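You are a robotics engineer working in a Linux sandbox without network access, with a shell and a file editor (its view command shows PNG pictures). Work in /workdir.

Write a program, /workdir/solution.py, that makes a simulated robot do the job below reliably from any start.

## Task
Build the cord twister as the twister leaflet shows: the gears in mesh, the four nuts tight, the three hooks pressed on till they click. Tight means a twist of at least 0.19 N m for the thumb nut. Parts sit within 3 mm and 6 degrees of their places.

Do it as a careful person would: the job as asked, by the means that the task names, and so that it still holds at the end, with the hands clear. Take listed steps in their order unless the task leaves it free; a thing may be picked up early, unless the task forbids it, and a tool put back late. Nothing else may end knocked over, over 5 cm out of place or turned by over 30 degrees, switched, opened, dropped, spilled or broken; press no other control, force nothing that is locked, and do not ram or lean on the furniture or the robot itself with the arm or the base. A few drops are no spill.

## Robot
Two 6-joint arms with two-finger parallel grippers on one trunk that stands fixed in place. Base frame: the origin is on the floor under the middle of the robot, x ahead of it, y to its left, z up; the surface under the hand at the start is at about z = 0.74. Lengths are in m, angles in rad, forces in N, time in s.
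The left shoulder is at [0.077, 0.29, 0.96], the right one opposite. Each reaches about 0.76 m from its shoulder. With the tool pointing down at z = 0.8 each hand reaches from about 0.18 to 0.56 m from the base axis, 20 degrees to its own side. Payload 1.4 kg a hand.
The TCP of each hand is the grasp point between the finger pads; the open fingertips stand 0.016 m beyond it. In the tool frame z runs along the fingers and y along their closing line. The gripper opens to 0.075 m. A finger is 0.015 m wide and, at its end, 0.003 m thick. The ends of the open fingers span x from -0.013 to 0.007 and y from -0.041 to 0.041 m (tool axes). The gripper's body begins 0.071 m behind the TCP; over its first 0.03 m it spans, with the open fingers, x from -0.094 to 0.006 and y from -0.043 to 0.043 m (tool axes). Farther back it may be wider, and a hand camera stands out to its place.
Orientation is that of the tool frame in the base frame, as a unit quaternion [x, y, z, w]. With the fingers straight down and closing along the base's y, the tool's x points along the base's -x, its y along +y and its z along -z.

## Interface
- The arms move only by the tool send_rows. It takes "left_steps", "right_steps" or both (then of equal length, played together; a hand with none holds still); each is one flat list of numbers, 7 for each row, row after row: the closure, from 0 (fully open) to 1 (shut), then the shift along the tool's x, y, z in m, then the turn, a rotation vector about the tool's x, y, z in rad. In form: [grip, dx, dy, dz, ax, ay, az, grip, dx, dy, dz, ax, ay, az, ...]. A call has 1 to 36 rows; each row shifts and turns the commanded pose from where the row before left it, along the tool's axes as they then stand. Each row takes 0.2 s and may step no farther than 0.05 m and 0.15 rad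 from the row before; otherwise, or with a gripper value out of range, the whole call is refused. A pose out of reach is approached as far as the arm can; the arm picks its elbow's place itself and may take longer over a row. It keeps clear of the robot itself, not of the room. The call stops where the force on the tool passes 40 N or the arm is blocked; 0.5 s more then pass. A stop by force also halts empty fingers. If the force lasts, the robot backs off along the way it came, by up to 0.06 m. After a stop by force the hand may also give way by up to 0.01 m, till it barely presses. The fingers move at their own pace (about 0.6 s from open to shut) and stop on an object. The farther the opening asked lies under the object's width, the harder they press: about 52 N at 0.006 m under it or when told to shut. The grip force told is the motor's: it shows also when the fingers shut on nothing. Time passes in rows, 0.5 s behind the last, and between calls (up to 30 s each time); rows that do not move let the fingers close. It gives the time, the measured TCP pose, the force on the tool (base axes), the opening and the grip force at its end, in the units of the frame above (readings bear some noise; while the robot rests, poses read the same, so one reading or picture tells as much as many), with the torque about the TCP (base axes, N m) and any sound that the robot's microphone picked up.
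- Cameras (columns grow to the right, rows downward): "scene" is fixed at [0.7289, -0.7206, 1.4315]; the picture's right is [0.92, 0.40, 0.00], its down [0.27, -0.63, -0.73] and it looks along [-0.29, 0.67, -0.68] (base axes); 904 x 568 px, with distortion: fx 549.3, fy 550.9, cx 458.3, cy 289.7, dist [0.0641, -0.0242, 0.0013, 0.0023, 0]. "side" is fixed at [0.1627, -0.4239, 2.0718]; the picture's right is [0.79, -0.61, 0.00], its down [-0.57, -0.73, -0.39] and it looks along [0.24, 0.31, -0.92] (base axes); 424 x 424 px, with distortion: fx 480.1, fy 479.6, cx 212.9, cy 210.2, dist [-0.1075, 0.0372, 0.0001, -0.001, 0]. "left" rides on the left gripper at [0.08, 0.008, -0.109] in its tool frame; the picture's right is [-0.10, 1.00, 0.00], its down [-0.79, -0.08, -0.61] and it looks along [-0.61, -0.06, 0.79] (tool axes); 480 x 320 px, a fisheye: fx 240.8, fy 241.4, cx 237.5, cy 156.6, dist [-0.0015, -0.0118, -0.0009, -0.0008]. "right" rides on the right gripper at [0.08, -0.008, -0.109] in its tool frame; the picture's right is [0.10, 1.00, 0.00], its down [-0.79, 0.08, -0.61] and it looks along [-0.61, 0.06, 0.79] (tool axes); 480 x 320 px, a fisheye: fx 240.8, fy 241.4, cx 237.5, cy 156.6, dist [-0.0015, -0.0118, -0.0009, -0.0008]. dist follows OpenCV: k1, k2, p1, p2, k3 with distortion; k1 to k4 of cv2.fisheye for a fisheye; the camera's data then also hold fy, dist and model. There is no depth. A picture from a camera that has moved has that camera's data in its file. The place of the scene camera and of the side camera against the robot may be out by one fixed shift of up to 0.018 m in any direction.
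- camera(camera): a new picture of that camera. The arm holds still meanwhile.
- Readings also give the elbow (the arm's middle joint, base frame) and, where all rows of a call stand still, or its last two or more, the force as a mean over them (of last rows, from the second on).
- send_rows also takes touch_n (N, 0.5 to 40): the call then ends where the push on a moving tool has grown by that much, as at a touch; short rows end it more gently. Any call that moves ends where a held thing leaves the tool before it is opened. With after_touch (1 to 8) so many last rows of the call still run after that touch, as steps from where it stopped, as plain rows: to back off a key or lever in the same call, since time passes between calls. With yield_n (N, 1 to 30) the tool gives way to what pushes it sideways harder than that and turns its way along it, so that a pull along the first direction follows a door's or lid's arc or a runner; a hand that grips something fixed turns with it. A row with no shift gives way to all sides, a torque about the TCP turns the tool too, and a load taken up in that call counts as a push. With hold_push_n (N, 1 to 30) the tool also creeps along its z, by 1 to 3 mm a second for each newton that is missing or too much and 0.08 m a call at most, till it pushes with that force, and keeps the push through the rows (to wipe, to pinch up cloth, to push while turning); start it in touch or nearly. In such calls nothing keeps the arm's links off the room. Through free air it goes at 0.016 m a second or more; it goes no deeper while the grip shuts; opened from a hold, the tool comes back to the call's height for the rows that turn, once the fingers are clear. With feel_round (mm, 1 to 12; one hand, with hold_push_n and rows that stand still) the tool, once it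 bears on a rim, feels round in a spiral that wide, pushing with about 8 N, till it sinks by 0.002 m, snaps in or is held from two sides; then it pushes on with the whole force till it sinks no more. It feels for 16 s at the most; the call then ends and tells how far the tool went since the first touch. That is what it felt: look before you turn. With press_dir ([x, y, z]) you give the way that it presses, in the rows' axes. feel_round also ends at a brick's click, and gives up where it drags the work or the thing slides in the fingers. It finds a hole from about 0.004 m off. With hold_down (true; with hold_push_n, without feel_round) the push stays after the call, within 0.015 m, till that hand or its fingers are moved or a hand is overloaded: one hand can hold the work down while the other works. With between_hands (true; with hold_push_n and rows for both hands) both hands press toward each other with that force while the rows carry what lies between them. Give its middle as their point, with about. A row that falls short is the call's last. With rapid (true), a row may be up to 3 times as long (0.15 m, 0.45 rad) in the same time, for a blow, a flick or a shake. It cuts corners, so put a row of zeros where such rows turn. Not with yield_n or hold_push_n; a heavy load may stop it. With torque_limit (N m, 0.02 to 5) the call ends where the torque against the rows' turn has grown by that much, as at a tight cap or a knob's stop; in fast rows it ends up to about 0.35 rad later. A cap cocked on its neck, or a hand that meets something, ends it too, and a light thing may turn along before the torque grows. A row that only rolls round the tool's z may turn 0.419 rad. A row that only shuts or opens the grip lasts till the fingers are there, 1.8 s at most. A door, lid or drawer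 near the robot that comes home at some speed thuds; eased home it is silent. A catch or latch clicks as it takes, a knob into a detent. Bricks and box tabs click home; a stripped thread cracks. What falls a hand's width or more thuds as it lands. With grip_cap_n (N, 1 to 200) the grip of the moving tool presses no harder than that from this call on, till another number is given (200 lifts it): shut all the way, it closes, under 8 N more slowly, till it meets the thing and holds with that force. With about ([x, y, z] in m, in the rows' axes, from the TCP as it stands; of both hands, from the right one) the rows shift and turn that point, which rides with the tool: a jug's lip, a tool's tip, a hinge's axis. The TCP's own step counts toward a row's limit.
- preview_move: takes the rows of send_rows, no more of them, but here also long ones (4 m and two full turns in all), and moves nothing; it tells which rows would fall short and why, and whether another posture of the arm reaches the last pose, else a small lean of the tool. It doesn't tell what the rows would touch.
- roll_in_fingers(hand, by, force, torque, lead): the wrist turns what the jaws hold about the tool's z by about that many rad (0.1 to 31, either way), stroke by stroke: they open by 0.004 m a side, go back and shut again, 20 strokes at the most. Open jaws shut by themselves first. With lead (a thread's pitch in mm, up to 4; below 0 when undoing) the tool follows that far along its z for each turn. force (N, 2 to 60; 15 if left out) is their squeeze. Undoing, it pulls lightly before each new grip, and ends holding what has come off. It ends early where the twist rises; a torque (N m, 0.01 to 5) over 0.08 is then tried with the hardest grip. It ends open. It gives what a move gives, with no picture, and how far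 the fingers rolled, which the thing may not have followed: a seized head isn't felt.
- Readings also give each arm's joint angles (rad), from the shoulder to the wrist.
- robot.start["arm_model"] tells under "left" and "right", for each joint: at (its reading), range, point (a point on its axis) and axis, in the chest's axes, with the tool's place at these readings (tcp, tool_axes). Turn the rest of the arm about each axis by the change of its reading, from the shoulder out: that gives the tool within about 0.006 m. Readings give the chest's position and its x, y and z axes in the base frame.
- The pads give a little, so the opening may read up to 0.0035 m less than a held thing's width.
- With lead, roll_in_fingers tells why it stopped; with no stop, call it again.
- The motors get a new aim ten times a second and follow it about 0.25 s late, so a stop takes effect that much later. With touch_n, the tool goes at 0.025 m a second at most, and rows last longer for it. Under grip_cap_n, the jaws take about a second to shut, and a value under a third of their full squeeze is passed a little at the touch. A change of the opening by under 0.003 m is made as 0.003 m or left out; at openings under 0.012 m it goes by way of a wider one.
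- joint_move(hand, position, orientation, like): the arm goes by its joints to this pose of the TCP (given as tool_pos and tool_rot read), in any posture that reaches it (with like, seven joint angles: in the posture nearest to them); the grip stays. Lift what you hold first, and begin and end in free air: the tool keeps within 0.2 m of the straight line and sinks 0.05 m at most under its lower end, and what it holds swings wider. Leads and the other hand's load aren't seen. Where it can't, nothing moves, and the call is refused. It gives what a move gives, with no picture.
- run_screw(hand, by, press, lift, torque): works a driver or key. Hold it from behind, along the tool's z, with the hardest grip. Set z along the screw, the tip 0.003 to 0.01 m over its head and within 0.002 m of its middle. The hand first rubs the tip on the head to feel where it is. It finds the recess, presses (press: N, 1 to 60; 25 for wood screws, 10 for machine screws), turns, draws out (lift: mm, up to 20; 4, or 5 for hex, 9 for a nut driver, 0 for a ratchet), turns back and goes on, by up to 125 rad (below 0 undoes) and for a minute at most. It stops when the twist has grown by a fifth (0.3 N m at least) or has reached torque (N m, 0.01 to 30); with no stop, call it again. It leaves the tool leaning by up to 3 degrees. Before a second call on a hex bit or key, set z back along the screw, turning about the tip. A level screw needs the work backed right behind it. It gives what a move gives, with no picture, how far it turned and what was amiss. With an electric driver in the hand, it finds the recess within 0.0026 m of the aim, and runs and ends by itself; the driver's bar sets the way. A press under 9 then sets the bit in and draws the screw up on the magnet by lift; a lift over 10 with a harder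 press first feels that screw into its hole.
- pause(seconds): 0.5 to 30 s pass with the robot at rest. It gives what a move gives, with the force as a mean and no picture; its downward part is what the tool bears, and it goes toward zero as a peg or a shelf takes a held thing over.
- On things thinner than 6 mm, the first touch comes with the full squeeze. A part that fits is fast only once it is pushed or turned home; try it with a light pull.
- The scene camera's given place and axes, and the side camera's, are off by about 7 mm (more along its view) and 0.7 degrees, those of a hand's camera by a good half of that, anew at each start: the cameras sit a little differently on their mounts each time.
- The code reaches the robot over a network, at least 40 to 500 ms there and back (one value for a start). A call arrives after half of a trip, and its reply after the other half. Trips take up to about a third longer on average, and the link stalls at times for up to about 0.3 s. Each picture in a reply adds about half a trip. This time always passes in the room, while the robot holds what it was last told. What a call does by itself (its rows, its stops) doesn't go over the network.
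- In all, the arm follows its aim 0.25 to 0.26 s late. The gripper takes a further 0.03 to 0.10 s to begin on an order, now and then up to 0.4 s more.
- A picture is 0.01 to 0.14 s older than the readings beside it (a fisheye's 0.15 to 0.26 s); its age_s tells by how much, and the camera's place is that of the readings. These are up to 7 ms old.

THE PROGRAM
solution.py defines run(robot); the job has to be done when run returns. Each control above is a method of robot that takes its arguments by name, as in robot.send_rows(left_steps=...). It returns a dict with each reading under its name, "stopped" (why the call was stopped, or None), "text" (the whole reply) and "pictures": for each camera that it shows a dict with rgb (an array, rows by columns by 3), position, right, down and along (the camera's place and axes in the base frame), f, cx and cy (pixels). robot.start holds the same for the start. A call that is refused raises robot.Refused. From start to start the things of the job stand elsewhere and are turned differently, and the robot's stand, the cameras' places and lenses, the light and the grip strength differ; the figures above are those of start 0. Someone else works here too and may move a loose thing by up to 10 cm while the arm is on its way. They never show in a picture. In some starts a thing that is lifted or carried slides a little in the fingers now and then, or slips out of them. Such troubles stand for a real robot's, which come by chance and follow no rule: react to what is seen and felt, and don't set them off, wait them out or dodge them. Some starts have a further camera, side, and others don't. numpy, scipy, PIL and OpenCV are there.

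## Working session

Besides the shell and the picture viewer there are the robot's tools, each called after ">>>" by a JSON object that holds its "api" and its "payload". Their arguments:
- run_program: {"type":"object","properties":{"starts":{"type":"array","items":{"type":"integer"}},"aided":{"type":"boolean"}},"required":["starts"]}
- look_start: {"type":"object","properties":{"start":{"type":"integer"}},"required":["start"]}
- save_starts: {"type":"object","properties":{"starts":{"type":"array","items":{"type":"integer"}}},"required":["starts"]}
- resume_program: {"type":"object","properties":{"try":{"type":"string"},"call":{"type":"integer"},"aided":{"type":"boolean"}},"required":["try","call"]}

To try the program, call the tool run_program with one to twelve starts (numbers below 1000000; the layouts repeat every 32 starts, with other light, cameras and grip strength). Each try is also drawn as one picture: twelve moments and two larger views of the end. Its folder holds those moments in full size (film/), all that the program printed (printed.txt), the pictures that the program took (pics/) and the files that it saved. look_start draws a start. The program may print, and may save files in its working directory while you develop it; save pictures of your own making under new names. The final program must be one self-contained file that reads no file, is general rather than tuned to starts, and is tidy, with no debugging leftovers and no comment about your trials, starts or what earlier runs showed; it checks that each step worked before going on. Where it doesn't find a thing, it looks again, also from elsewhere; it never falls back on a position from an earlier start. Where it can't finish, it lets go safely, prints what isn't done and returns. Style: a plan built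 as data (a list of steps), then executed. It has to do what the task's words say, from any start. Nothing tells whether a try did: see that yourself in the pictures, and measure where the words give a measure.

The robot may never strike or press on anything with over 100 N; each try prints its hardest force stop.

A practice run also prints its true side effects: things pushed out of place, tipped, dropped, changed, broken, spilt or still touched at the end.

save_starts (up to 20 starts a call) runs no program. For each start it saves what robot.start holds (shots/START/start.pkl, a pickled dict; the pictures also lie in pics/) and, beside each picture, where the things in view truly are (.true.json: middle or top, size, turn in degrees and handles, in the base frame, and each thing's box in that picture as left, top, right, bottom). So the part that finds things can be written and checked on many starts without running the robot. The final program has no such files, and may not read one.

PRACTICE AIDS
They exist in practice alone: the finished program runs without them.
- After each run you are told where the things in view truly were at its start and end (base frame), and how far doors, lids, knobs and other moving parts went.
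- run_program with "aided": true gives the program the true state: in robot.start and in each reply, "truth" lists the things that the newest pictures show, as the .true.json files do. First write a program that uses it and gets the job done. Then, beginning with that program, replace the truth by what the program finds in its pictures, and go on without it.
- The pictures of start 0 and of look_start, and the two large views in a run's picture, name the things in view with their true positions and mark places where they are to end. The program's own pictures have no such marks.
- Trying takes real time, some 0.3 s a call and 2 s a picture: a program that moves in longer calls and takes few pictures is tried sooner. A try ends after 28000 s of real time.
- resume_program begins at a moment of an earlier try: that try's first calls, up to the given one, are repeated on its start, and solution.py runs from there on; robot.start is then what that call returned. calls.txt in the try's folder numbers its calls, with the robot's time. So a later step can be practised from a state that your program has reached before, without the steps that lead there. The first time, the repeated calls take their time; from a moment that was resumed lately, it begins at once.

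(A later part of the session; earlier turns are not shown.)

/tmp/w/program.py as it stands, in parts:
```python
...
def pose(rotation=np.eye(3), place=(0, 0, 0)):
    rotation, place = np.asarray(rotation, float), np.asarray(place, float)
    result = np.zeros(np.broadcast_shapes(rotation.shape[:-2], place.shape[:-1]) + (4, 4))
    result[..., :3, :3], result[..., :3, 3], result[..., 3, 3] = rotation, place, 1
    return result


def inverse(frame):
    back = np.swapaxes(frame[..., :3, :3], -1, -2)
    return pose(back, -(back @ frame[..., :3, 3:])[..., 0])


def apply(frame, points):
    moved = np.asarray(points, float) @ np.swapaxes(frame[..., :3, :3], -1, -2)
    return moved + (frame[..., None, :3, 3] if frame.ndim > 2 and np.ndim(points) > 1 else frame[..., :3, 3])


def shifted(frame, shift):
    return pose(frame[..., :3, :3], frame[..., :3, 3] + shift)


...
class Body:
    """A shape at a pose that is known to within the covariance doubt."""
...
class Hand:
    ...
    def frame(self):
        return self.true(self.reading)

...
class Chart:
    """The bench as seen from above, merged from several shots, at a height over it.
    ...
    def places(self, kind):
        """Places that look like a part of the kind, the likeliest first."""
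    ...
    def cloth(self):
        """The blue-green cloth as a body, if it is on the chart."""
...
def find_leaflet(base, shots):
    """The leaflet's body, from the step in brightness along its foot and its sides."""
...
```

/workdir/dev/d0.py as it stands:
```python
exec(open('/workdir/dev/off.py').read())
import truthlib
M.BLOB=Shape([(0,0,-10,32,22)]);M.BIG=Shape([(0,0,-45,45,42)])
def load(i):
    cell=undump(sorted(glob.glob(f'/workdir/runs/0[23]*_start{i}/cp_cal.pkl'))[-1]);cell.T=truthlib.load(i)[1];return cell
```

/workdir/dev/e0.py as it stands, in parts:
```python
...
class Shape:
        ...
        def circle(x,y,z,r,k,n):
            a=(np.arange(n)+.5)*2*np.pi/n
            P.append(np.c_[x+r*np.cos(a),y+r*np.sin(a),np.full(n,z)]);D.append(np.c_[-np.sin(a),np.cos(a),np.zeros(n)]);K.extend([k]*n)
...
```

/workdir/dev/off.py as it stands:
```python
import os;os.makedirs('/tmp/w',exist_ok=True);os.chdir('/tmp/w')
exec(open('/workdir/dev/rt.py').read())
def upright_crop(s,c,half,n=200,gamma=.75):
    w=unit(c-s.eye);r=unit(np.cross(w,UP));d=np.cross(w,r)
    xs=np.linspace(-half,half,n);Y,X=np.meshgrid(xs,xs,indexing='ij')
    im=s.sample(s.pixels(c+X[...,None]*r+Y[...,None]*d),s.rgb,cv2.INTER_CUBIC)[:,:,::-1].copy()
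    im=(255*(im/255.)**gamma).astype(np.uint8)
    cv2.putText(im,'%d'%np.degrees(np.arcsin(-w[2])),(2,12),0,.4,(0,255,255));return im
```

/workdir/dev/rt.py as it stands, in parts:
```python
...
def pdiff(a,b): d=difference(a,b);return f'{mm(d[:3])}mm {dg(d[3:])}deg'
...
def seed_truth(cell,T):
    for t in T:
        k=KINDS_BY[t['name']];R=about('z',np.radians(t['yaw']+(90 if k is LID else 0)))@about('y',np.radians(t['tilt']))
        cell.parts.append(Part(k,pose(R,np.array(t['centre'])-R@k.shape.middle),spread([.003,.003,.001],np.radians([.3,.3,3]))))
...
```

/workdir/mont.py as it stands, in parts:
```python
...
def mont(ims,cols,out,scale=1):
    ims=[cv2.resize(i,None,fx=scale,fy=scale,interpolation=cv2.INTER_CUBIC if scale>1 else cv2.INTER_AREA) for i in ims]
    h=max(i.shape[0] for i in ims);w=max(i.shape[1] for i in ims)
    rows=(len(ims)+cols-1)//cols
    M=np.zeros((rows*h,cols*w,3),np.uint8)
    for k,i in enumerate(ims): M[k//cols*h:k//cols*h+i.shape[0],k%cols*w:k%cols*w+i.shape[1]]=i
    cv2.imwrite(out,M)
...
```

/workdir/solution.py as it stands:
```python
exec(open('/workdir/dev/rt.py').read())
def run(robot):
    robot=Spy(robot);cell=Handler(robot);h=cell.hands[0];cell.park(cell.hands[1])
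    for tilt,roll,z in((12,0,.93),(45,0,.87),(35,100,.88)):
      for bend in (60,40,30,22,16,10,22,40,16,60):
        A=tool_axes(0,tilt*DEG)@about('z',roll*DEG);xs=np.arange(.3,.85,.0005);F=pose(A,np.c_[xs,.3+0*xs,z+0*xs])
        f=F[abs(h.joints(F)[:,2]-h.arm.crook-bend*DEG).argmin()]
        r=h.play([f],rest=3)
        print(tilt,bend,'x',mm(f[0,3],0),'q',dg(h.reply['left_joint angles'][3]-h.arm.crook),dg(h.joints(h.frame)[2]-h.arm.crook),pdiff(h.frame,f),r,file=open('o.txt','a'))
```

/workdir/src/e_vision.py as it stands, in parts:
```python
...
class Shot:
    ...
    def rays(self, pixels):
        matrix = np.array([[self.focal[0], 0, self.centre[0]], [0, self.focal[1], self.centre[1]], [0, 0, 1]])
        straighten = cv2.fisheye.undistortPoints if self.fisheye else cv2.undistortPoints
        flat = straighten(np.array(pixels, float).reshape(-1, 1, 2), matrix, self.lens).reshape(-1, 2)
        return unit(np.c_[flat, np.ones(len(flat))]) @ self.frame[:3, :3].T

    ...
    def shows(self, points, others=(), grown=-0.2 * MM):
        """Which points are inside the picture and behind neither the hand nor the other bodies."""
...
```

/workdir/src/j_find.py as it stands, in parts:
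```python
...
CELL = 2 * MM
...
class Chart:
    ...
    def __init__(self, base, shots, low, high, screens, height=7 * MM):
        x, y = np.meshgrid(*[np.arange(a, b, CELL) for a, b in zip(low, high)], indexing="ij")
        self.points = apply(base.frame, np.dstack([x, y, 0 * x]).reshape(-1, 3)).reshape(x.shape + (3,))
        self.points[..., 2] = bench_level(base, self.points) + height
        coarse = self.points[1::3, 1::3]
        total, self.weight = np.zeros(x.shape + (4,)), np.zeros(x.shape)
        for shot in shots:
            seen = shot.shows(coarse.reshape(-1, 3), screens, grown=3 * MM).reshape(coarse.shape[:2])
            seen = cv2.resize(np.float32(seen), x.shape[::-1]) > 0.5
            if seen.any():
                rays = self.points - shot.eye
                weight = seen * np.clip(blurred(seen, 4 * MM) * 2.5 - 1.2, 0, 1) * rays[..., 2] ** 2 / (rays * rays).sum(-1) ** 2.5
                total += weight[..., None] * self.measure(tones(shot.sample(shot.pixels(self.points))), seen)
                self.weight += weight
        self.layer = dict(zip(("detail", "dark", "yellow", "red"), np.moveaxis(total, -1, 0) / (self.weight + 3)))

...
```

```bash
cd /workdir; cat runs/020_start5/solution.py; echo ------; for r in 012 013 014 015; do echo "--- $r"; cat runs/${r}_start5/solution.py | head -50; done; cat truthlib.py mont.py
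```

```text
exec(open('/workdir/dev/rt.py').read());exec(open('/workdir/dev/x1.py').read())
def run(robot):
    robot=Spy(robot,556);cell=undump('/workdir/runs/017_start5/cp_over.pkl',robot);VERBOSE[0]=2
    hand=cell.hands[0];G=seat_frame(cell,*BUSHES[3],42);p=hand.part
    seat=shifted(hand.frame,-19*MM*UP);seat=shifted(seat,(G[2,3]-(seat@hand.load.frame)[2,3])*UP)
    descend(hand,seat,[14,11,9])
    ref=hand.frame;m0=(ref@hand.load.frame)[:3,3]
    for F in [3,4,5,6,7,8,9,10,12,14,16,18,20,22,24,26,28,30]:
        mouth=(hand.frame@hand.load.frame)[:3,3];drift=(mouth-m0)*[1,1,0]
        e=np.array([0,0,F])+drift*1000-hand.force
        aim=hand.frame_at(hand.joints(hand.aim)+yield_step(hand,mouth,e*[.6,.6,.8]))
        aim=swung(aim,mouth,.7*difference(ref,hand.frame)[3:])
        if hand.play([aim],rest=2,stride=.01,twist=.04): break
        say('    F',F,'at',pdiff(hand.frame,seat),'aim',pdiff(hand.aim,seat))
        if 'click' in hand.reply['text']: break
    truth(cell,'strand hook',G[:3,3])
    hand.go([hand.frame],rest=2,stride=.01,twist=.04)
    cell.inspect(hand)
    cell.release(hand,UP);p.fitted=True;cell.sight(hand,p);say('   result',pdiff(p.frame,G));truth(cell,'strand hook',G[:3,3])
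    checkpoint(cell,'hook')
------
--- 012
exec(open('/workdir/dev/rt.py').read());exec(open('/workdir/dev/x1.py').read())
def run(robot):
    robot=Spy(robot,382);cell=undump('/workdir/runs/010_start5/cp_nut.pkl',robot);VERBOSE[0]=2
    hand=cell.hands[0];p=cell.parts[-1];p.frame=seat_frame(cell,-58,-58,46);p.doubt=spread(.001,.005);p.seen_from=None
    def tool(yaw,z):
        A=tool_axes(yaw,.1);return pose(A,p.frame[:3,3]+[0,0,z+.010]-A@[0,0,.009])
    y0=heading(p.frame[:3,3]-hand.arm.root)
    say([hand.margin(tool(y0+a,0)).round(2) for a in np.linspace(-2,2,9)])
    hand.gap=.035;cell.travel(hand,tool(y0,.03),rest=3);cell.sight(hand,p)
    hand.go([tool(y0,.02),tool(y0,.01),tool(y0,.005),tool(y0,0)],rest=2);cell.sight(hand,p)
    z=0
    for k in range(16):
        hand.go([tool(y0+a,z) for a in np.linspace(0,1.2,10)],rest=1)
        hand.set_gap(0,rest=1)
        for a in (1.2,.4,-.4): hand.go([tool(y0+a-b,z-.002) for b in np.linspace(0,.8,7)[1:]],rest=2)
        hand.set_gap(.034,rest=1)
        hand.go([tool(y0+a,z) for a in np.linspace(-1.2,0,10)],rest=1)
        truth(cell,'thumb nut',p.middle)
        t=min([t for t in robot.last_truth if t['name']=='thumb nut'],key=lambda t:np.linalg.norm(np.array(t['centre'])-p.middle));z=t['centre'][2]-.831
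--- 013
exec(open('/workdir/dev/rt.py').read());exec(open('/workdir/dev/x1.py').read())
def run(robot):
    robot=Spy(robot,515);cell=undump('/workdir/runs/010_start5/cp_nut.pkl',robot);VERBOSE[0]=2
    for h in cell.hands: h.note(robot.start);h.command=h.reading;h.gap=h.width
    hand=cell.hands[0];p=cell.parts[-1];p.frame=pose(place=[.3837,.0532,.8162]);p.doubt=spread(.001,.005);p.seen_from=None
    def tool(yaw,z):
        A=tool_axes(yaw,.1);return pose(A,p.frame[:3,3]+[0,0,z+.010]-A@[0,0,.009])
    y0=heading(p.frame[:3,3]-hand.arm.root)
    hand.go([tool(y0,.003)],rest=2);cell.sight(hand,p);say('tool z',hand.frame[2,3])
    z=.002
    for k in range(4):
        hand.go([tool(y0+a,z) for a in np.linspace(0,1.2,10)],rest=1)
        hand.set_gap(0,rest=1);done=False
        for a in np.arange(1.1,-1.21,-.1):
            hand.go([tool(y0+a,z)],rest=1);lag=difference(hand.aim,hand.frame)[5];say('     lag',dg(lag))
            if abs(lag)>.25 or abs(hand.reply['left_ft_torque'][2])>.6: done=True;break
        truth(cell,'thumb nut',p.middle)
        hand.set_gap(.034,rest=1)
        hand.go([tool(y0+b,z) for b in np.linspace(a,0,10)],rest=1)
        truth(cell,'thumb nut',p.middle)
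        if done: break
    hand.go([tool(y0,.03)],rest=1)
    checkpoint(cell,'tight')
--- 014
exec(open('/workdir/dev/rt.py').read());exec(open('/workdir/dev/x1.py').read())
def run(robot):
    robot=Spy(robot,528);cell=undump('/workdir/runs/013_start5/cp_tight.pkl',robot);VERBOSE[0]=2
    hand=cell.hands[0];p=cell.parts[-1]
    def tool(yaw,z):
        A=tool_axes(yaw,.1);return pose(A,p.frame[:3,3]+[0,0,z+.010]-A@[0,0,.009])
    y0=heading(p.frame[:3,3]-hand.arm.root)
    z=.001
    hand.go([tool(y0+a,z) for a in np.linspace(0,1.2,10)],rest=1)
    hand.set_gap(0,rest=1)
    for a in np.arange(1.05,-.31,-.15):
        hand.go([tool(y0+a,z)],rest=1);lag=difference(hand.aim,hand.frame)[5];say('     lag',dg(lag))
    truth(cell,'thumb nut',p.middle)
    hand.set_gap(.034,rest=1);hand.go([shifted(hand.aim,.03*UP)])
    for tl in (.1,.6): touch(cell,hand,seat_frame(cell,-52,0,39.5)[:3,3],tl)
    for tl in (.1,.6): touch(cell,hand,seat_frame(cell,-130,60,-30)[:3,3],tl)
    best=[]
    for p in [p for p in cell.parts if p.kind is STRAND_HOOK]:
        V=viewpoints(hand,p.middle,cell.obstacles(hand),(.16,));V=V[np.argsort(V[:,2,2]+.1*abs(hand.joints(V)[:,5]))]
        s=cell.look_from(hand,V[0])
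        sc,b=search(HOOK,s,p.middle,[about('z',y)@about('y',np.pi/2)@about('z',sp) for y in np.radians(np.arange(0,360,15)) for sp in np.radians(np.arange(0,360,60))],spread([.003,.003,.002],.1))
        p.frame,p.doubt=b.frame,b.doubt;cell.sight(hand,p,s);say('hook',sc,p.frame[:3,2],p.middle)
    checkpoint(cell,'hooks')
    for p in [p for p in cell.parts if p.kind is STRAND_HOOK]:
      for x,y in BUSHES[1:]:
        m=plan_move(cell.hands,p,[(seat_frame(cell,x,y,42),0)],[],lambda h:cell.obstacles(h,[p]))
        say(mm(p.middle),x,y,m and (m.cost,m.hand.side,dg(np.arctan2(-m.pick[2,0],-m.pick[2,2])),dg(np.arctan2(-m.put[2,0],-m.put[2,2]))))
--- 015
exec(open('/workdir/dev/rt.py').read());exec(open('/workdir/dev/x1.py').read())
def run(robot):
    robot=Spy(robot,528);cell=undump('/workdir/runs/013_start5/cp_tight.pkl',robot);VERBOSE[0]=2
    hand=cell.hands[0];p=cell.parts[-1]
    for tl in (.1,.6): touch(cell,hand,seat_frame(cell,-52,0,39.5)[:3,3],tl)
    for tl in (.1,.6): touch(cell,hand,seat_frame(cell,-130,60,-30)[:3,3],tl)
    best=[]
    for p in [p for p in cell.parts if p.kind is STRAND_HOOK]:
        V=viewpoints(hand,p.middle,cell.obstacles(hand),(.16,));V=V[np.argsort(V[:,2,2]+.1*abs(hand.joints(V)[:,5]))]
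        s=cell.look_from(hand,V[0])
        sc,b=search(HOOK,s,p.middle,[about('z',y)@about('y',np.pi/2)@about('z',sp) for y in np.radians(np.arange(0,360,15)) for sp in np.radians(np.arange(0,360,60))],spread([.003,.003,.002],.1))
        p.frame,p.doubt=b.frame,b.doubt;cell.sight(hand,p,s);say('hook',sc,p.frame[:3,2],p.middle)
    checkpoint(cell,'hooks')
    for p in [p for p in cell.parts if p.kind is STRAND_HOOK]:
      for x,y in BUSHES[1:]:
        m=plan_move(cell.hands,p,[(seat_frame(cell,x,y,42),0)],[],lambda h:cell.obstacles(h,[p]))
        say(mm(p.middle),x,y,m and (m.cost,m.hand.side,dg(np.arctan2(-m.pick[2,0],-m.pick[2,2])),dg(np.arctan2(-m.put[2,0],-m.put[2,2]))))
import json,glob,pickle,numpy as np
def load(i):
    s=pickle.load(open(f'/workdir/shots/{i}/start.pkl','rb'))
    T={}
    for f in glob.glob(f'/workdir/shots/{i}/pics/*.true.json'):
        for t in json.load(open(f))['things']:
            T[(t['name'],tuple(t['centre']))]=t
    return s,[T[k] for k in sorted(T)]
import sys,cv2,numpy as np
def mont(ims,cols,out,scale=1):
    ims=[cv2.resize(i,None,fx=scale,fy=scale,interpolation=cv2.INTER_CUBIC if scale>1 else cv2.INTER_AREA) for i in ims]
    h=max(i.shape[0] for i in ims);w=max(i.shape[1] for i in ims)
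    rows=(len(ims)+cols-1)//cols
    M=np.zeros((rows*h,cols*w,3),np.uint8)
    for k,i in enumerate(ims): M[k//cols*h:k//cols*h+i.shape[0],k%cols*w:k%cols*w+i.shape[1]]=i
    cv2.imwrite(out,M)
if __name__=='__main__':
    ims=[]
    for f in sys.argv[3:]:
        i=cv2.imread(f); cv2.putText(i,f.split('/')[-1][:-4],(3,14),0,.5,(0,255,255),1); ims.append(i)
    mont(ims,int(sys.argv[1]),'/workdir/v/m.png',float(sys.argv[2]))
```

View /workdir/start0/pics/000_scene.png

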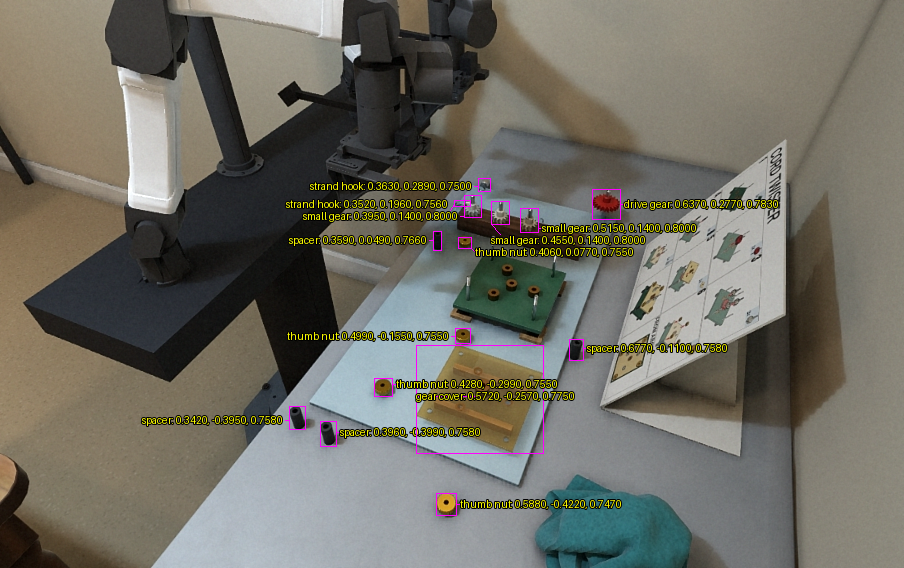

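```bash
cd /workdir; for r in 009 010 016 017; do echo "--- $r"; cat runs/${r}_start5/solution.py; done; echo; cat dev/t31.py; cat runs/022_start2/solution.py
```

```text
--- 009
exec(open('/workdir/dev/rt.py').read())
def descend(hand,seat,heights,tag=''):
    for h in heights:
        tgt=shifted(seat,h*MM*UP);d=tgt[2,3]-hand.aim[2,3]
        hand.go([shifted(hand.aim,d*UP)],rest=2,stride=.004)
        say('   ',tag,'h',h,'at',pdiff(hand.frame,seat))
def run(robot):
    robot=Spy(robot);cell=Handler(robot);VERBOSE[0]=2
    cell.find_station();seed_truth(cell,robot.start['truth']);checkpoint(cell,'cal')
    jobs=[(DRIVE,(0,0,12.2-34),34)]+[(PINION,(x,y,.5),11.7) for x,y in BUSHES[1:]]+[(SLEEVE,(x,y,0),54.3) for x,y in STUDS]+[(LID,(0,0,35.5),18.8)]
    for n,(k,g,mouth) in enumerate(jobs):
        G=seat_frame(cell,*g)
        if k is PINION:
            a=heading(np.array(g[:2]));ph=heading((inverse(cell.base.frame)@drive.frame)[:3,0])
            G=G@pose(about('z',a+np.pi+(a-ph)*20/12+np.pi/12))
        p=min((p for p in cell.parts if p.kind is k and not p.fitted),key=lambda p:np.linalg.norm(p.middle-G[:3,3]))
        m=plan_move(cell.hands,p,[(G,0)],[],lambda h:cell.obstacles(h,[p]));hand=m.hand
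        say('=====',k.name,hand.side,m.cost,'width',m.width,'tilt',dg(np.arctan2(-m.pick[2,0],-m.pick[2,2])))
        cell.pick(p,m)
        tool=carried(m.put,m.put@hand.load.frame,m.goal,k.teeth*p.meshes)
        cell.travel(hand,shifted(tool,(mouth+12)*MM*UP),rest=3)
        seat=cell.line_up(hand,m.goal,tool,(mouth+8)*MM)
        say('    lined',pdiff(hand.frame,seat))
        descend(hand,seat,[mouth+2,mouth-2,mouth-5]+list(np.arange(mouth-9,-1,-6))+[-3])
        cell.inspect(hand)
        cell.release(hand,m.put_way);p.fitted=True
        cell.sight(hand,p);say('   result',pdiff(inverse(cell.base.frame)@p.frame,inverse(cell.base.frame)@G))
        if k is DRIVE: drive=p
        checkpoint(cell,f's{n}')
    for h in cell.hands: cell.park(h)
--- 010
exec(open('/workdir/dev/rt.py').read())
def descend(hand,seat,heights,tag=''):
    for h in heights:
        tgt=shifted(seat,h*MM*UP);d=tgt[2,3]-hand.aim[2,3]
        hand.go([shifted(hand.aim,d*UP)],rest=2,stride=.004)
        say('   ',tag,'h',h,'at',pdiff(hand.frame,seat))
def truth(cell,name,near):
    cell.robot.camera(camera='scene')
    T=[t for t in cell.robot.last_truth if t['name']==name] if isinstance(cell.robot.last_truth,list) else [t for t in cell.robot.last_truth['things'] if t['name']==name]
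    t=min(T,key=lambda t:np.linalg.norm(np.array(t['centre'])-near));say('      TRUE',t['centre'],t['yaw'],t['tilt'])
def put(cell,k,g,mouth,hs):
    G=seat_frame(cell,*g)
    p=min((p for p in cell.parts if p.kind is k and not p.fitted),key=lambda p:np.linalg.norm(p.middle-G[:3,3])+(k is THUMB_NUT)*(1-p.frame[2,2]))
    m=plan_move(cell.hands,p,[(G,0)],[],lambda h:cell.obstacles(h,[p]));hand=m.hand
    say('=====',k.name,hand.side,m.cost,'width',m.width,'tilt',dg(np.arctan2(-m.pick[2,0],-m.pick[2,2])))
    cell.pick(p,m)
    tool=carried(m.put,m.put@hand.load.frame,m.goal,k.teeth*p.meshes)
    cell.travel(hand,shifted(tool,(mouth+12)*MM*UP),rest=3)
    seat=cell.line_up(hand,m.goal,tool,(mouth+8)*MM)
    descend(hand,seat,hs)
    cell.inspect(hand)
    return p,m,hand,seat,G
def run(robot):
    robot=Spy(robot,325);cell=undump('/workdir/runs/009_start5/cp_s7.pkl',robot);VERBOSE[0]=2
    p,m,hand,seat,G=put(cell,LID,(0,0,35.5),18.8,[20,15,10,5,0,-3])
    cell.release(hand,m.put_way);p.fitted=True;cell.sight(hand,p);say('   result',pdiff(p.frame,G));truth(cell,'gear cover',G[:3,3])
    checkpoint(cell,'cover')
    p,m,hand,seat,G=put(cell,THUMB_NUT,(-58,-58,39.5),14.8,[17,14,12,10,8,6,4])
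    truth(cell,'thumb nut',G[:3,3])
    cell.release(hand,m.put_way);p.fitted=True;cell.sight(hand,p);say('   result',pdiff(p.frame,G));truth(cell,'thumb nut',G[:3,3])
    checkpoint(cell,'nut')
--- 016
exec(open('/workdir/dev/rt.py').read());exec(open('/workdir/dev/x1.py').read())
def run(robot):
    robot=Spy(robot,528);cell=undump('/workdir/runs/013_start5/cp_tight.pkl',robot);VERBOSE[0]=2
    hand=cell.hands[0];p=cell.parts[-1]
    best=[]
    for p in [p for p in cell.parts if p.kind is STRAND_HOOK]:
        V=viewpoints(hand,p.middle,cell.obstacles(hand),(.16,));V=V[np.argsort(V[:,2,2]+.1*abs(hand.joints(V)[:,5]))]
        s=cell.look_from(hand,V[0])
        sc,b=search(HOOK,s,p.middle,[about('z',y)@about('y',np.pi/2)@about('z',sp) for y in np.radians(np.arange(0,360,15)) for sp in np.radians(np.arange(0,360,60))],spread([.003,.003,.002],.1))
        p.frame,p.doubt=b.frame,b.doubt;cell.sight(hand,p,s);say('hook',sc,p.frame[:3,2],p.middle)
    checkpoint(cell,'hooks')
    for p in [p for p in cell.parts if p.kind is STRAND_HOOK]:
      for x,y in BUSHES[1:]:
        m=plan_move(cell.hands,p,[(seat_frame(cell,x,y,42),0)],[],lambda h:cell.obstacles(h,[p]))
        say(mm(p.middle),x,y,m and (m.cost,m.hand.side,dg(np.arctan2(-m.pick[2,0],-m.pick[2,2])),dg(np.arctan2(-m.put[2,0],-m.put[2,2]))))
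--- 017
exec(open('/workdir/dev/rt.py').read());exec(open('/workdir/dev/x1.py').read())
def run(robot):
    robot=Spy(robot,534);cell=undump('/workdir/runs/016_start5/cp_hooks.pkl',robot);VERBOSE[0]=2
    p=[p for p in cell.parts if p.kind is STRAND_HOOK][2];G=seat_frame(cell,*BUSHES[3],42)
    m=plan_move(cell.hands,p,[(G,0)],[],lambda h:cell.obstacles(h,[p]));hand=m.hand
    cell.pick(p,m)
    tool=carried(m.put,m.put@hand.load.frame,m.goal)
    cell.travel(hand,shifted(tool,25*MM*UP),rest=3)
    seat=cell.line_up(hand,m.goal,tool,19*MM)
    checkpoint(cell,'over')
    for h in np.arange(14,-22,-2):
        descend(hand,seat,[h])
        if 'click' in hand.reply['text'] or hand.force[2]>33: break
    cell.inspect(hand);truth(cell,'strand hook',G[:3,3])
    descend(hand,seat,[0])
    cell.release(hand,m.put_way);p.fitted=True;cell.sight(hand,p);say('   result',pdiff(p.frame,G));truth(cell,'strand hook',G[:3,3])
    checkpoint(cell,'hook')

exec(open('/workdir/dev/d0.py').read())
ims=[];only=sys.argv[1].split(',')
for i in map(int,sys.argv[2:]):
    cell=load(i);B=cell.base;o=[];rng=np.random.default_rng(1)
    off=np.r_[B.frame[:2,3]-np.array([t for t in cell.T if t['name']=='gear cover'][0]['centre'][:2])-[-.032,.222],0]
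    others=cell.fixtures[1:2]+cell.fixtures[4:6]+cell.parts[:4]
    for t,ss in cell.close:
        k=KINDS_BY[t['name']]
        if k.name.split()[-1] not in only or (t['tilt']<3 and 'easy' not in only): continue
        t0=time.time();c=np.array(t['centre'])+off+rng.normal(0,.003,3)*[1,1,0]
        b,sc=identify(k,c,float(bench_level(B,c)),ss,others)
        o.append(f"{k.name[-4:]} t{t['tilt']:.0f}>{dg(np.arccos(b.frame[2,2]),0):.0f} y{t['yaw']:.0f}>{dg(heading(b.frame[:3,2]),0):.0f} s{sc:.2f} {time.time()-t0:.1f}s")
        for s in ss:
            bb=track(Body(b.shape,b.frame,spread(.0015,.01)),s,others)[0]
            ims.append(cv2.resize(draw(s,[bb],3,others,centre=b.middle,half=int(b.shape.radius*1.25*240/np.linalg.norm(b.middle-s.eye))+6,gamma=.7),(150,150),interpolation=cv2.INTER_AREA))
    print(i,' | '.join(o),flush=True)
mont(ims,10,f'/workdir/v/{only[0]}.png')
exec(open('/workdir/dev/rt.py').read())
BLOB=Shape([(0,0,-10,32,22)]);BIG=Shape([(0,0,-45,45,42)]);M.BLOB=BLOB;M.BIG=BIG
def run(robot):
    import truthlib
    robot=Spy(robot);cell=Handler(robot);t0=time.time()
    cell.find_station()
    say('offs',[dg(h.offsets) for h in cell.hands],[mm(h.stand) for h in cell.hands])
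    cell.survey+=cell.sweep(SWEEP);t1=time.time()
    T=truthlib.load(int(os.getcwd().split('start')[-1])%32)[1]
    loose=[t for t in T if t['name'] not in('gear cover','small gear')]
    seed_truth(cell,[t for t in T if t not in loose])
    rng=np.random.default_rng(0)
    marks=[Body(BIG if t['name']=='drive gear' else BLOB,pose(place=t['centre'])) for t in loose]
    cell.parts+=marks;cell.close=[]
    for t,b in sorted(zip(loose,marks),key=lambda e:e[0]['centre'][1]):
        c=np.array(t['centre'])+rng.normal(0,.003,3);s=[]
        for k in range(2):
            try: s.append(cell.look_at(c,.16,unlike=s,skip=[b]))
            except Trouble as e: say('TROUBLE',e)
        cell.close.append((t,s))
    for h in cell.hands: cell.park(h)
    cell.scene=Shot(robot.camera(camera='scene')['pictures']['scene'])
    checkpoint(cell,'cal');print(mm(cell.base.frame[:3,3]),dg(heading(cell.base.frame[:3,0])),[mm(h.stand) for h in cell.hands],round(t1-t0),round(time.time()-t1))
```

```bash
cd /workdir; grep -v camera runs/009_start5/log.txt | cut -c1-200 | sed -n 1,75p
```

```text
#1 t=3.0 send_rows r 11  p=[ 279.8 -427.9  978.8] F=[1.6, -0.6, 0.3] T=[0.01, -0.01, 0.02] w=75.0 g=0.0 
#2 t=5.2 send_rows l 7  p=[276.6 379.6 936.4] F=[-0.4, 0.1, 0.4] T=[0.01, 0.01, -0.01] w=75.0 g=0.1 
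#4 t=8.4 send_rows l 9  p=[521.4 402.6 968.7] F=[2.3, 0.8, -0.3] T=[-0.02, 0.03, -0.02] w=75.0 g=0.1 
#6 t=12.2 send_rows l 12  p=[501.1 106.3 961.5] F=[-3.4, 1.8, 0.1] T=[-0.01, 0.01, -0.05] w=75.0 g=0.0 
#8 t=15.4 send_rows l 10  p=[269.4 101.3 935.6] F=[-0.4, 0.3, -0.8] T=[0.0, -0.01, -0.01] w=75.0 g=0.1 
#10 t=18.8 send_rows l 10  p=[281.2 425.8 978.5] F=[2.2, 0.6, 1.2] T=[0.02, 0.03, 0.01] w=75.0 g=0.0 
#11 t=21.1 send_rows r 7  p=[ 277.5 -380.7  936.2] F=[0.2, -0.2, 0.4] T=[0.01, 0.02, 0.04] w=75.0 g=0.2 
#13 t=24.2 send_rows r 9  p=[ 537.9 -402.7  968.7] F=[-2.8, 0.7, -1.7] T=[-0.04, -0.18, 0.0] w=75.0 g=0.0 
#15 t=27.9 send_rows r 12  p=[535.1 -93.5 961.7] F=[-1.2, -0.5, -2.0] T=[0.17, -0.45, -0.01] w=75.0 g=0.0 
#17 t=31.3 send_rows r 10  p=[275.5 -98.1 939.7] F=[1.3, 0.2, 0.5] T=[-0.02, 0.0, 0.0] w=75.0 g=0.1 
#19 t=36.4 send_rows r 18  p=[478.2 -15.6 884.8] F=[0.7, 1.1, 0.6] T=[-0.03, -0.03, 0.04] w=75.0 g=0.1 
#21 t=39.5 send_rows r 9  p=[426.1  87.4 902.7] F=[-2.2, -1.4, 0.3] T=[0.02, -0.01, -0.01] w=75.0 g=0.1 
#23 t=42.6 send_rows r 8  p=[370.5  -1.3 885. ] F=[1.7, 1.6, 0.2] T=[-0.03, 0.02, 0.01] w=75.0 g=0.1 
#25 t=45.1 send_rows r 6  p=[408.   71.8 893. ] F=[-0.7, -1.1, 0.2] T=[-0.03, -0.01, 0.01] w=75.0 g=0.1 
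#27 t=48.6 send_rows r 10  p=[388.7 112.5 888.1] F=[0.1, 0.3, 0.5] T=[0.05, -0.03, -0.02] w=75.0 g=0.0 
#29 t=51.6 send_rows r 8  p=[305.1  86.1 883.6] F=[0.4, 2.0, -0.6] T=[-0.02, 0.0, 0.0] w=75.0 g=0.0 
#31 t=54.4 send_rows r 7  p=[306.6 159.  884.8] F=[0.0, -1.9, -0.6] T=[-0.02, 0.0, -0.02] w=75.0 g=0.0 
#33 t=59.8 send_rows r 20  p=[440.9 -20.1 883.7] F=[2.3, 1.2, 0.0] T=[0.0, 0.03, -0.04] w=75.0 g=0.0 
#35 t=64.5 send_rows r 17  p=[309.3 122.9 885.9] F=[-0.5, -1.4, 0.5] T=[0.05, 0.05, 0.02] w=75.0 g=0.1 
#37 t=67.5 send_rows r 8  p=[344.2  66.5 904.5] F=[0.9, 1.6, -0.2] T=[-0.03, 0.02, -0.05] w=75.0 g=0.1 
#39 t=71.1 send_rows r 11  p=[437.7  47.3 875.3] F=[-1.0, -1.2, -1.1] T=[0.01, -0.04, 0.0] w=75.0 g=0.2 
#41 t=73.6 send_rows r 5  p=[452.5  63.5 891.2] F=[-3.1, -1.8, -0.2] T=[0.01, -0.01, 0.03] w=75.0 g=0.0 
#43 t=77.4 send_rows r 12  p=[354.9  36.8 906.2] F=[0.5, 1.3, 0.2] T=[0.01, 0.01, 0.0] w=75.0 g=0.1 
#45 t=81.7 send_rows r 14  p=[ 280.2 -427.1  980. ] F=[0.6, -0.9, -0.1] T=[-0.04, -0.02, 0.02] w=75.0 g=0.1 
#46 t=85.1 send_rows l 13  p=[310.8 173.1 884.2] F=[0.8, -0.7, 0.6] T=[-0.02, 0.03, 0.01] w=75.0 g=0.0 
#48 t=87.7 send_rows l 6  p=[344.6 192.4 905.2] F=[-2.0, -0.3, 0.3] T=[0.0, 0.0, -0.01] w=75.0 g=0.0 
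#50 t=90.3 send_rows l 6  p=[354.7 233.3 882.9] F=[0.3, -0.1, 1.1] T=[0.0, -0.02, 0.03] w=75.0 g=0.0 
#52 t=93.0 send_rows l 7  p=[396.4 223.9 905.5] F=[-0.8, -0.2, 0.1] T=[0.02, 0.01, 0.0] w=75.0 g=0.1 
#54 t=96.0 send_rows l 8  p=[445.6 189.  940.4] F=[-1.0, 0.0, 0.7] T=[-0.01, -0.01, -0.01] w=75.0 g=0.2 
#56 t=99.1 send_rows l 8  p=[421.9 261.2 882.9] F=[0.3, 0.4, -0.6] T=[0.05, -0.04, 0.0] w=75.0 g=0.0 
#58 t=101.6 send_rows l 6  p=[457.4 253.2 885.2] F=[-0.8, -0.3, 0.3] T=[0.0, 0.03, -0.04] w=75.0 g=0.0 
#60 t=104.6 send_rows l 8  p=[386.9 250.6 883.4] F=[1.7, 0.1, -0.3] T=[0.0, -0.01, 0.03] w=75.0 g=0.1 
#62 t=107.3 send_rows l 7  p=[424.1 231.7 905.8] F=[-0.8, 0.2, -0.8] T=[-0.01, -0.02, -0.01] w=75.0 g=0.0 
#64 t=110.8 send_rows l 10  p=[329.9 205.9 883.4] F=[-0.3, 0.8, 0.8] T=[0.01, -0.04, -0.01] w=75.0 g=0.1 
#66 t=113.4 send_rows l 6  p=[366.9 216.1 907.1] F=[-1.5, -0.2, -0.1] T=[-0.02, 0.01, -0.03] w=75.0 g=0.2 
#68 t=116.3 send_rows l 8  p=[318.2 170.7 883.9] F=[1.0, -0.8, -0.5] T=[-0.02, 0.0, 0.01] w=75.0 g=0.1 
#70 t=120.5 send_rows l 14  p=[448.6 198.8 878.5] F=[-0.7, -0.4, 0.1] T=[0.02, 0.0, 0.03] w=75.0 g=0.0 
#72 t=122.8 send_rows l 5  p=[453.1 216.  924.9] F=[0.0, 0.2, 0.5] T=[-0.03, 0.0, -0.05] w=75.0 g=0.1 
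== checkpoint cal call 73
===== drive gear left 0.2153234909491762 width 0.0535 tilt 10.0
#74 t=129.7 send_rows l 19  p=[532.7 393.5 831.3] F=[-0.2, 0.1, 0.5] T=[0.0, -0.02, -0.02] w=64.0 g=0.0 
    track0 DRIVE_GEAR sc 0.67 sh 1.00 moved [ 4.2 -0.3 -2.1]mm [ 0.1  0.3 -0.6]deg sd [0.8 0.4 0.8] at [543.2 394.7 745.9]
#76 t=132.5 send_rows l 7  p=[537.9 393.2 794.1] F=[1.1, -0.5, 0.2] T=[-0.02, 0.02, 0.0] w=64.0 g=0.0 
#77 t=133.8 send_rows l 2  p=[537.7 394.  793.2] F=[-0.1, -0.4, -0.1] T=[-0.02, 0.02, -0.03] w=64.0 g=0.1 
    track1 DRIVE_GEAR sc 0.65 sh 1.00 moved [ 0.4 -1.1 -0.1]mm [ 0.1  0.1 -0.1]deg sd [0.6 0.3 0.5] at [543.6 393.6 745.8]
#79 t=135.6 send_rows l 2  p=[537.1 393.  793.2] F=[-1.9, -0.3, -0.3] T=[-0.02, 0.02, 0.0] w=64.0 g=0.1 
#80 t=136.8 send_rows l 2  p=[538.5 393.  792.1] F=[-1.0, -0.9, -0.2] T=[0.01, 0.01, 0.02] w=64.0 g=0.1 
#81 t=138.0 send_rows l 2  p=[537.2 392.4 791.5] F=[0.7, 0.4, -0.6] T=[0.02, 0.0, 0.02] w=64.0 g=0.0 
#82 t=139.3 send_rows l 2  p=[539.4 392.5 795. ] F=[-1.0, -1.2, -0.2] T=[0.01, -0.05, 0.0] w=64.0 g=0.1 
#83 t=140.9 send_rows l 3  p=[539.4 392.8 794.6] F=[-2.5, -1.2, 0.1] T=[-0.02, -0.01, -0.01] w=53.2 g=53.9 
#84 t=143.1 send_rows l 7  p=[539.7 393.2 827.7] F=[0.8, 0.9, -1.7] T=[0.01, 0.02, -0.03] w=53.2 g=53.6 
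    track2 DRIVE_GEAR sc 0.65 sh 0.97 moved [-0.7 -0.1 -1. ]mm [-0.1  0.1  0.1]deg sd [0.5 0.2 0.5] at [ 7.8 -0.1 47.7]
#86 t=147.6 send_rows l 15  p=[441.8 115.7 847.4] F=[-1.1, 1.0, -0.8] T=[0.0, -0.03, 0.01] w=53.2 g=53.8 
    track3 DRIVE_GEAR sc 0.67 sh 0.97 moved [ 0.1 -0.  -0.1]mm [0.1 0.1 0. ]deg sd [0.4 0.2 0.4] at [ 7.9 -0.1 47.6]
    track4 BASE sc 0.83 sh 0.64 moved [-1.6  1.1 -0.3]mm [-0.3  0.3  0.2]deg sd [0.2 0.1 0.3] at [442.5 111.6 775.8]
#88 t=149.5 send_rows l 2  p=[440.6 117.2 844. ] F=[0.5, -0.4, -0.6] T=[0.03, 0.0, -0.01] w=53.2 g=53.6 
#89 t=150.9 send_rows l 2  p=[439.  117.7 842.5] F=[-2.0, 1.0, -0.4] T=[0.01, -0.03, -0.02] w=53.2 g=54.1 
#90 t=152.2 send_rows l 2  p=[439.8 117.4 844.3] F=[0.3, 1.3, 0.4] T=[-0.02, -0.03, 0.0] w=53.2 g=54.1 
#91 t=153.4 send_rows l 2  p=[439.9 117.5 844.2] F=[-0.5, 0.3, -0.3] T=[-0.03, 0.01, 0.0] w=53.2 g=54.2 
    track5 DRIVE_GEAR sc 0.67 sh 0.97 moved [ 0. -0. -0.]mm [0. 0. 0.]deg sd [0.4 0.2 0.4] at [ 7.9 -0.1 47.6]
    track6 BASE sc 0.80 sh 0.66 moved [-1.8  0.7 -0.2]mm [-0.4  0.3  0.2]deg sd [0.2 0.1 0.3] at [442.3 111.1 775.8]
#93 t=155.3 send_rows l 2  p=[439.9 117.4 844.2] F=[-1.0, 0.2, -1.2] T=[0.02, 0.03, -0.01] w=53.2 g=54.2 
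#94 t=156.6 send_rows l 2  p=[440.5 116.7 844.3] F=[-1.6, 0.8, 0.3] T=[0.0, 0.0, 0.0] w=53.2 g=53.9 
#95 t=157.8 send_rows l 2  p=[438.9 117.4 842.6] F=[2.0, 0.0, -0.7] T=[0.01, 0.0, -0.01] w=53.2 g=53.6 
#96 t=159.1 send_rows l 2  p=[438.9 117.5 842.5] F=[1.0, -1.0, -0.1] T=[0.02, -0.02, -0.02] w=53.2 g=54.1 
    lined [-0.8  0.4 40.8]mm [-0.1 -0.2 -0. ]deg
#97 t=160.7 send_rows l 4  p=[438.7 117.9 837.7] F=[-0.4, 0.9, -0.1] T=[-0.01, 0.03, 0.0] w=53.2 g=54.4 
     h 36 at [-1.   0.8 36.1]mm [-0.2 -0.4 -0.1]deg
#98 t=162.2 send_rows l 3  p=[439.3 118.3 834.2] F=[0.0, 0.8, -1.1] T=[-0.02, 0.0, -0.01] w=53.2 g=53.7 
     h 32 at [-0.4  1.2 32.6]mm [-0.2 -0.4  0.1]deg
#99 t=163.6 send_rows l 3  p=[439.2 118.3 830.9] F=[-0.3, 0.1, -0.5] T=[0.04, 0.02, 0.01] w=53.2 g=54.0 
     h 29 at [-0.5  1.2 29.3]mm [-0.2 -0.5  0.1]deg
#100 t=165.1 send_rows l 3  p=[439.2 118.4 827.4] F=[-0.2, 0.8, 0.1] T=[0.03, 0.01, 0.02] w=53.2 g=53.6 
     h 25 at [-0.5  1.3 25.8]mm [-0.2 -0.5  0.1]deg
#101 t=166.7 send_rows l 4  p=[439.8 117.7 821.6] F=[-0.6, 0.4, 0.5] T=[0.03, 0.0, 0.03] w=53.2 g=54.0 
```

```bash
cd /workdir; cat > dev/t32.py <<'EOF'
exec(open('/workdir/dev/d0.py').read())
# chart places / cloth / leaflet test with truth-seeded earlier kinds as screens
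for i in map(int,sys.argv[1:]):
    cell=load(i);B=cell.base;t0=time.time()
    off=np.r_[B.frame[:2,3]-np.array([t for t in cell.T if t['name']=='gear cover'][0]['centre'][:2])-[-.032,.222],0]
    L=find_leaflet(B,cell.survey);tl=time.time()-t0
    print(i,'leaflet',pdiff(inverse(B.frame)@L.frame,pose(place=LEAFLET_PLACE)),round(tl,1))
    screens=[cell.fixtures[0],B]+[Body(s,B.frame) for s in (STOPS,RACK,RAILS)]+[L]
    cell.parts=[];seed_truth(cell,cell.T);allp=cell.parts
    for p in allp: p.frame=shifted(p.frame,off)
    low,high=np.array([-.244,-.46]),np.array([.23,.46])
    for kind,h in ((LID,20),(DRIVE,30),(THUMB_NUT,8),(SLEEVE,14),(STRAND_HOOK,8)):
        t0=time.time();ch=Chart(B,cell.survey,low,high,screens,h*MM)
        if kind is LID:
            cl=ch.cloth();print('  cloth',[(mm(apply(inverse(B.frame),apply(c.frame,c.shape.low)),0),mm(apply(inverse(B.frame),apply(c.frame,c.shape.high)),0)) for c in cl]);screens+=cl
        P=ch.places(kind);mine=[p for p in allp if p.kind is kind];o=[]
        for q in P[:kind.count+3]:
            d=[np.linalg.norm((p.middle-q)[:2]) for p in mine]
            o.append(f'{min(d)*1e3:.0f}' if min(d)<.025 else f'X{mm(apply(inverse(B.frame),q)[:2],0)}')
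        print('  ',kind.name,len(P),' '.join(o),round(time.time()-t0,1))
        screens+=mine+([p for p in allp if p.kind is PINION] if kind is DRIVE else [])
EOF
python dev/t32.py 2 8 21 29 6 24
```

```text
2 leaflet [ 27.9 -26.9  -0. ]mm [0. 0. 4.]deg 0.2
  cloth [(array([ 158., -444.,  -38.]), array([ 228., -296.,   17.]))]
   cover 1 2 1.6
   drive gear 4 3 X[   8. -190.] X[   0. -252.] X[  64. -238.] 1.6
   thumb nut 4 2 1 3 0 1.7
   spacer 15 6 2 2 3 X[-244.   62.] X[-244.   94.] X[ 90. 190.] 1.6
   hook 18 14 6 10 X[  20. -320.] X[-244.  112.] X[ -48. -328.] 1.7
8 leaflet [-18.7   9.   -0. ]mm [ 0.  0. -2.]deg 0.3
  cloth [(array([ 160., -448.,  -38.]), array([ 228., -290.,   17.]))]
   cover 1 2 1.5
   drive gear 4 6 X[   6. -184.] X[   2. -244.] X[  66. -234.] 1.4
   thumb nut 4 4 2 1 2 1.5
   spacer 16 3 2 4 7 X[-96. 206.] X[-162.  206.] X[-244. -144.] 1.7
   hook 22 X[ -70. -362.] X[ -76. -328.] 8 16 20 X[  26. -370.] 1.6
21 leaflet [ 27.9 -26.9  -0. ]mm [0. 0. 4.]deg 0.3
  cloth [(array([ 159., -441.,  -38.]), array([ 230., -290.,   17.]))]
   cover 1 5 1.3
   drive gear 4 3 X[  10. -184.] X[  -2. -250.] X[  58. -248.] 1.4
   thumb nut 4 4 4 4 6 1.5
   spacer 16 2 4 X[-142.  208.] X[-94. 206.] X[-44. 206.] X[ 66. 206.] 12 1.6
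   hook 22 X[-206. -222.] 6 21 4 X[-244.   48.] X[-202. -284.] 1.6
29 leaflet [-22.  60.  -0.]mm [0. 0. 0.]deg 0.3
  cloth [(array([ 159., -448.,  -38.]), array([ 229., -296.,   17.]))]
   cover 1 4 1.5
   drive gear 4 2 X[   2. -262.] X[   6. -188.] X[  58. -192.] 1.5
   thumb nut 4 4 3 2 6 1.5
   spacer 15 2 3 2 4 X[ 90. 188.] X[-244. -102.] X[ 44. 206.] 1.5
   hook 21 X[ -14. -368.] 19 6 X[116.  78.] X[ 128. -194.] 4 1.6
6 leaflet [ 22.7 -32.5  -0. ]mm [ 0.  0. 10.]deg 0.2
  cloth [(array([ 155., -459.,  -38.]), array([ 230., -292.,   17.]))]
   cover 1 4 1.4
   drive gear 5 4 X[   8. -184.] X[  52. -182.] X[   4. -250.] 1.4
   thumb nut 4 5 3 2 2 1.5
   spacer 15 2 3 1 4 X[-150.  208.] X[ 64. 206.] X[ 90. 184.] 1.5
   hook 27 19 6 X[-140.  100.] 21 X[-140. -244.] X[-100. -310.] 1.6
24 leaflet [-1. 30. -0.]mm [0. 0. 0.]deg 0.2
  cloth [(array([ 159., -451.,  -38.]), array([ 228., -288.,   17.]))]
   cover 1 6 1.4
   drive gear 3 3 X[  18. -184.] X[   8. -250.] 1.4
   thumb nut 4 3 5 8 4 1.5
   spacer 15 4 3 6 0 X[ 66. 206.] X[-158.  208.] X[-46. 206.] 1.6
   hook 26 6 16 X[-202.   16.] 14 X[-212. -124.] X[-112. -368.] 1.6
```

```bash
cd /workdir; python - <<'EOF'
import re
p='src/j_find.py';s=open(p).read()
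s=s.replace("""            seen = shot.shows(coarse.reshape(-1, 3), screens, grown=3 * MM).reshape(coarse.shape[:2])
            seen = cv2.resize(np.float32(seen), x.shape[::-1]) > 0.5
""","""            rays = coarse.reshape(-1, 3) - shot.eye
            behind = shot.eye + rays * (1 - height / rays[:, 2:])
            seen = shot.shows(behind, screens, grown=3 * MM) & (apply(inverse(base.frame), behind)[:, 0] > TABLE.low[0])
            seen = cv2.resize(np.float32(seen).reshape(coarse.shape[:2]), x.shape[::-1]) > 0.5
""")
open(p,'w').write(s)
p='dev/t32.py';s=open(p).read()
s=s.replace("        screens+=mine","""        if kind is STRAND_HOOK:
            im=np.uint8(np.clip(ch.layer['detail']/.15,0,1)*255);im=cv2.cvtColor(im,cv2.COLOR_GRAY2BGR);im[ch.weight<1]=(60,0,0)
            for p in mine: u=(apply(inverse(B.frame),p.middle)[:2]-low)/CELL;cv2.circle(im,(int(u[1]),int(u[0])),14,(0,255,0),1)
            ims.append(im[::-1,::-1].copy())
        screens+=mine""").replace("for i in map","ims=[]\nfor i in map")+"mont(ims,2,'/workdir/v/m.png',1.5)\n"
open(p,'w').write(s)
EOF
python dev/t32.py 2 8 21 29 6 24 | grep -v 'cover\|cloth\|nut'
```

```text
2 leaflet [ 27.9 -26.9  -0. ]mm [0. 0. 4.]deg 0.2
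   drive gear 1 3 1.5
   spacer 9 6 2 2 3 X[ -6. 206.] X[ 66. 334.] X[-172.  274.] 1.6
   hook 8 16 6 10 X[-244.   92.] X[-204.  328.] X[-198.  228.] 1.6
8 leaflet [-18.7   9.   -0. ]mm [ 0.  0. -2.]deg 0.3
   drive gear 1 6 1.5
   spacer 11 3 2 4 7 X[-100.  208.] X[-160.  208.] X[ 96. 184.] 1.5
   hook 14 X[ -70. -362.] 8 X[ -78. -328.] 20 6 X[-208.  326.] 1.6
21 leaflet [ 27.9 -26.9  -0. ]mm [0. 0. 4.]deg 0.2
   drive gear 1 3 1.4
   spacer 11 2 4 X[-142.  212.] 25 12 7 X[-96. 210.] 1.5
   hook 16 X[-206. -222.] 6 21 4 X[-244.   50.] X[-204.   38.] 1.5
29 leaflet [-22.  60.  -0.]mm [0. 0. 0.]deg 0.3
   drive gear 1 2 1.5
   spacer 10 2 3 2 4 X[ 12. 148.] X[-76. 206.] X[ 32. 346.] 1.6
   hook 13 X[ -14. -368.] 18 8 4 X[ 38. 328.] X[-22. 322.] 1.6
6 leaflet [ 22.7 -32.5  -0. ]mm [ 0.  0. 10.]deg 0.2
   drive gear 2 4 X[-244. -202.] 1.4
   spacer 11 2 1 3 4 X[-144.  212.] X[ 38. 208.] X[-206. -120.] 1.5
   hook 19 19 6 21 X[-208. -120.] X[-210.  -30.] X[-204.  328.] 1.6
24 leaflet [-1. 30. -0.]mm [0. 0. 0.]deg 0.2
   drive gear 1 3 1.3
   spacer 10 4 3 6 0 X[-122.  300.] X[-156.  214.] X[ 68. 212.] 1.4
   hook 22 6 16 17 X[-212. -124.] X[-202.  -58.] X[-112. -370.] 1.6
```

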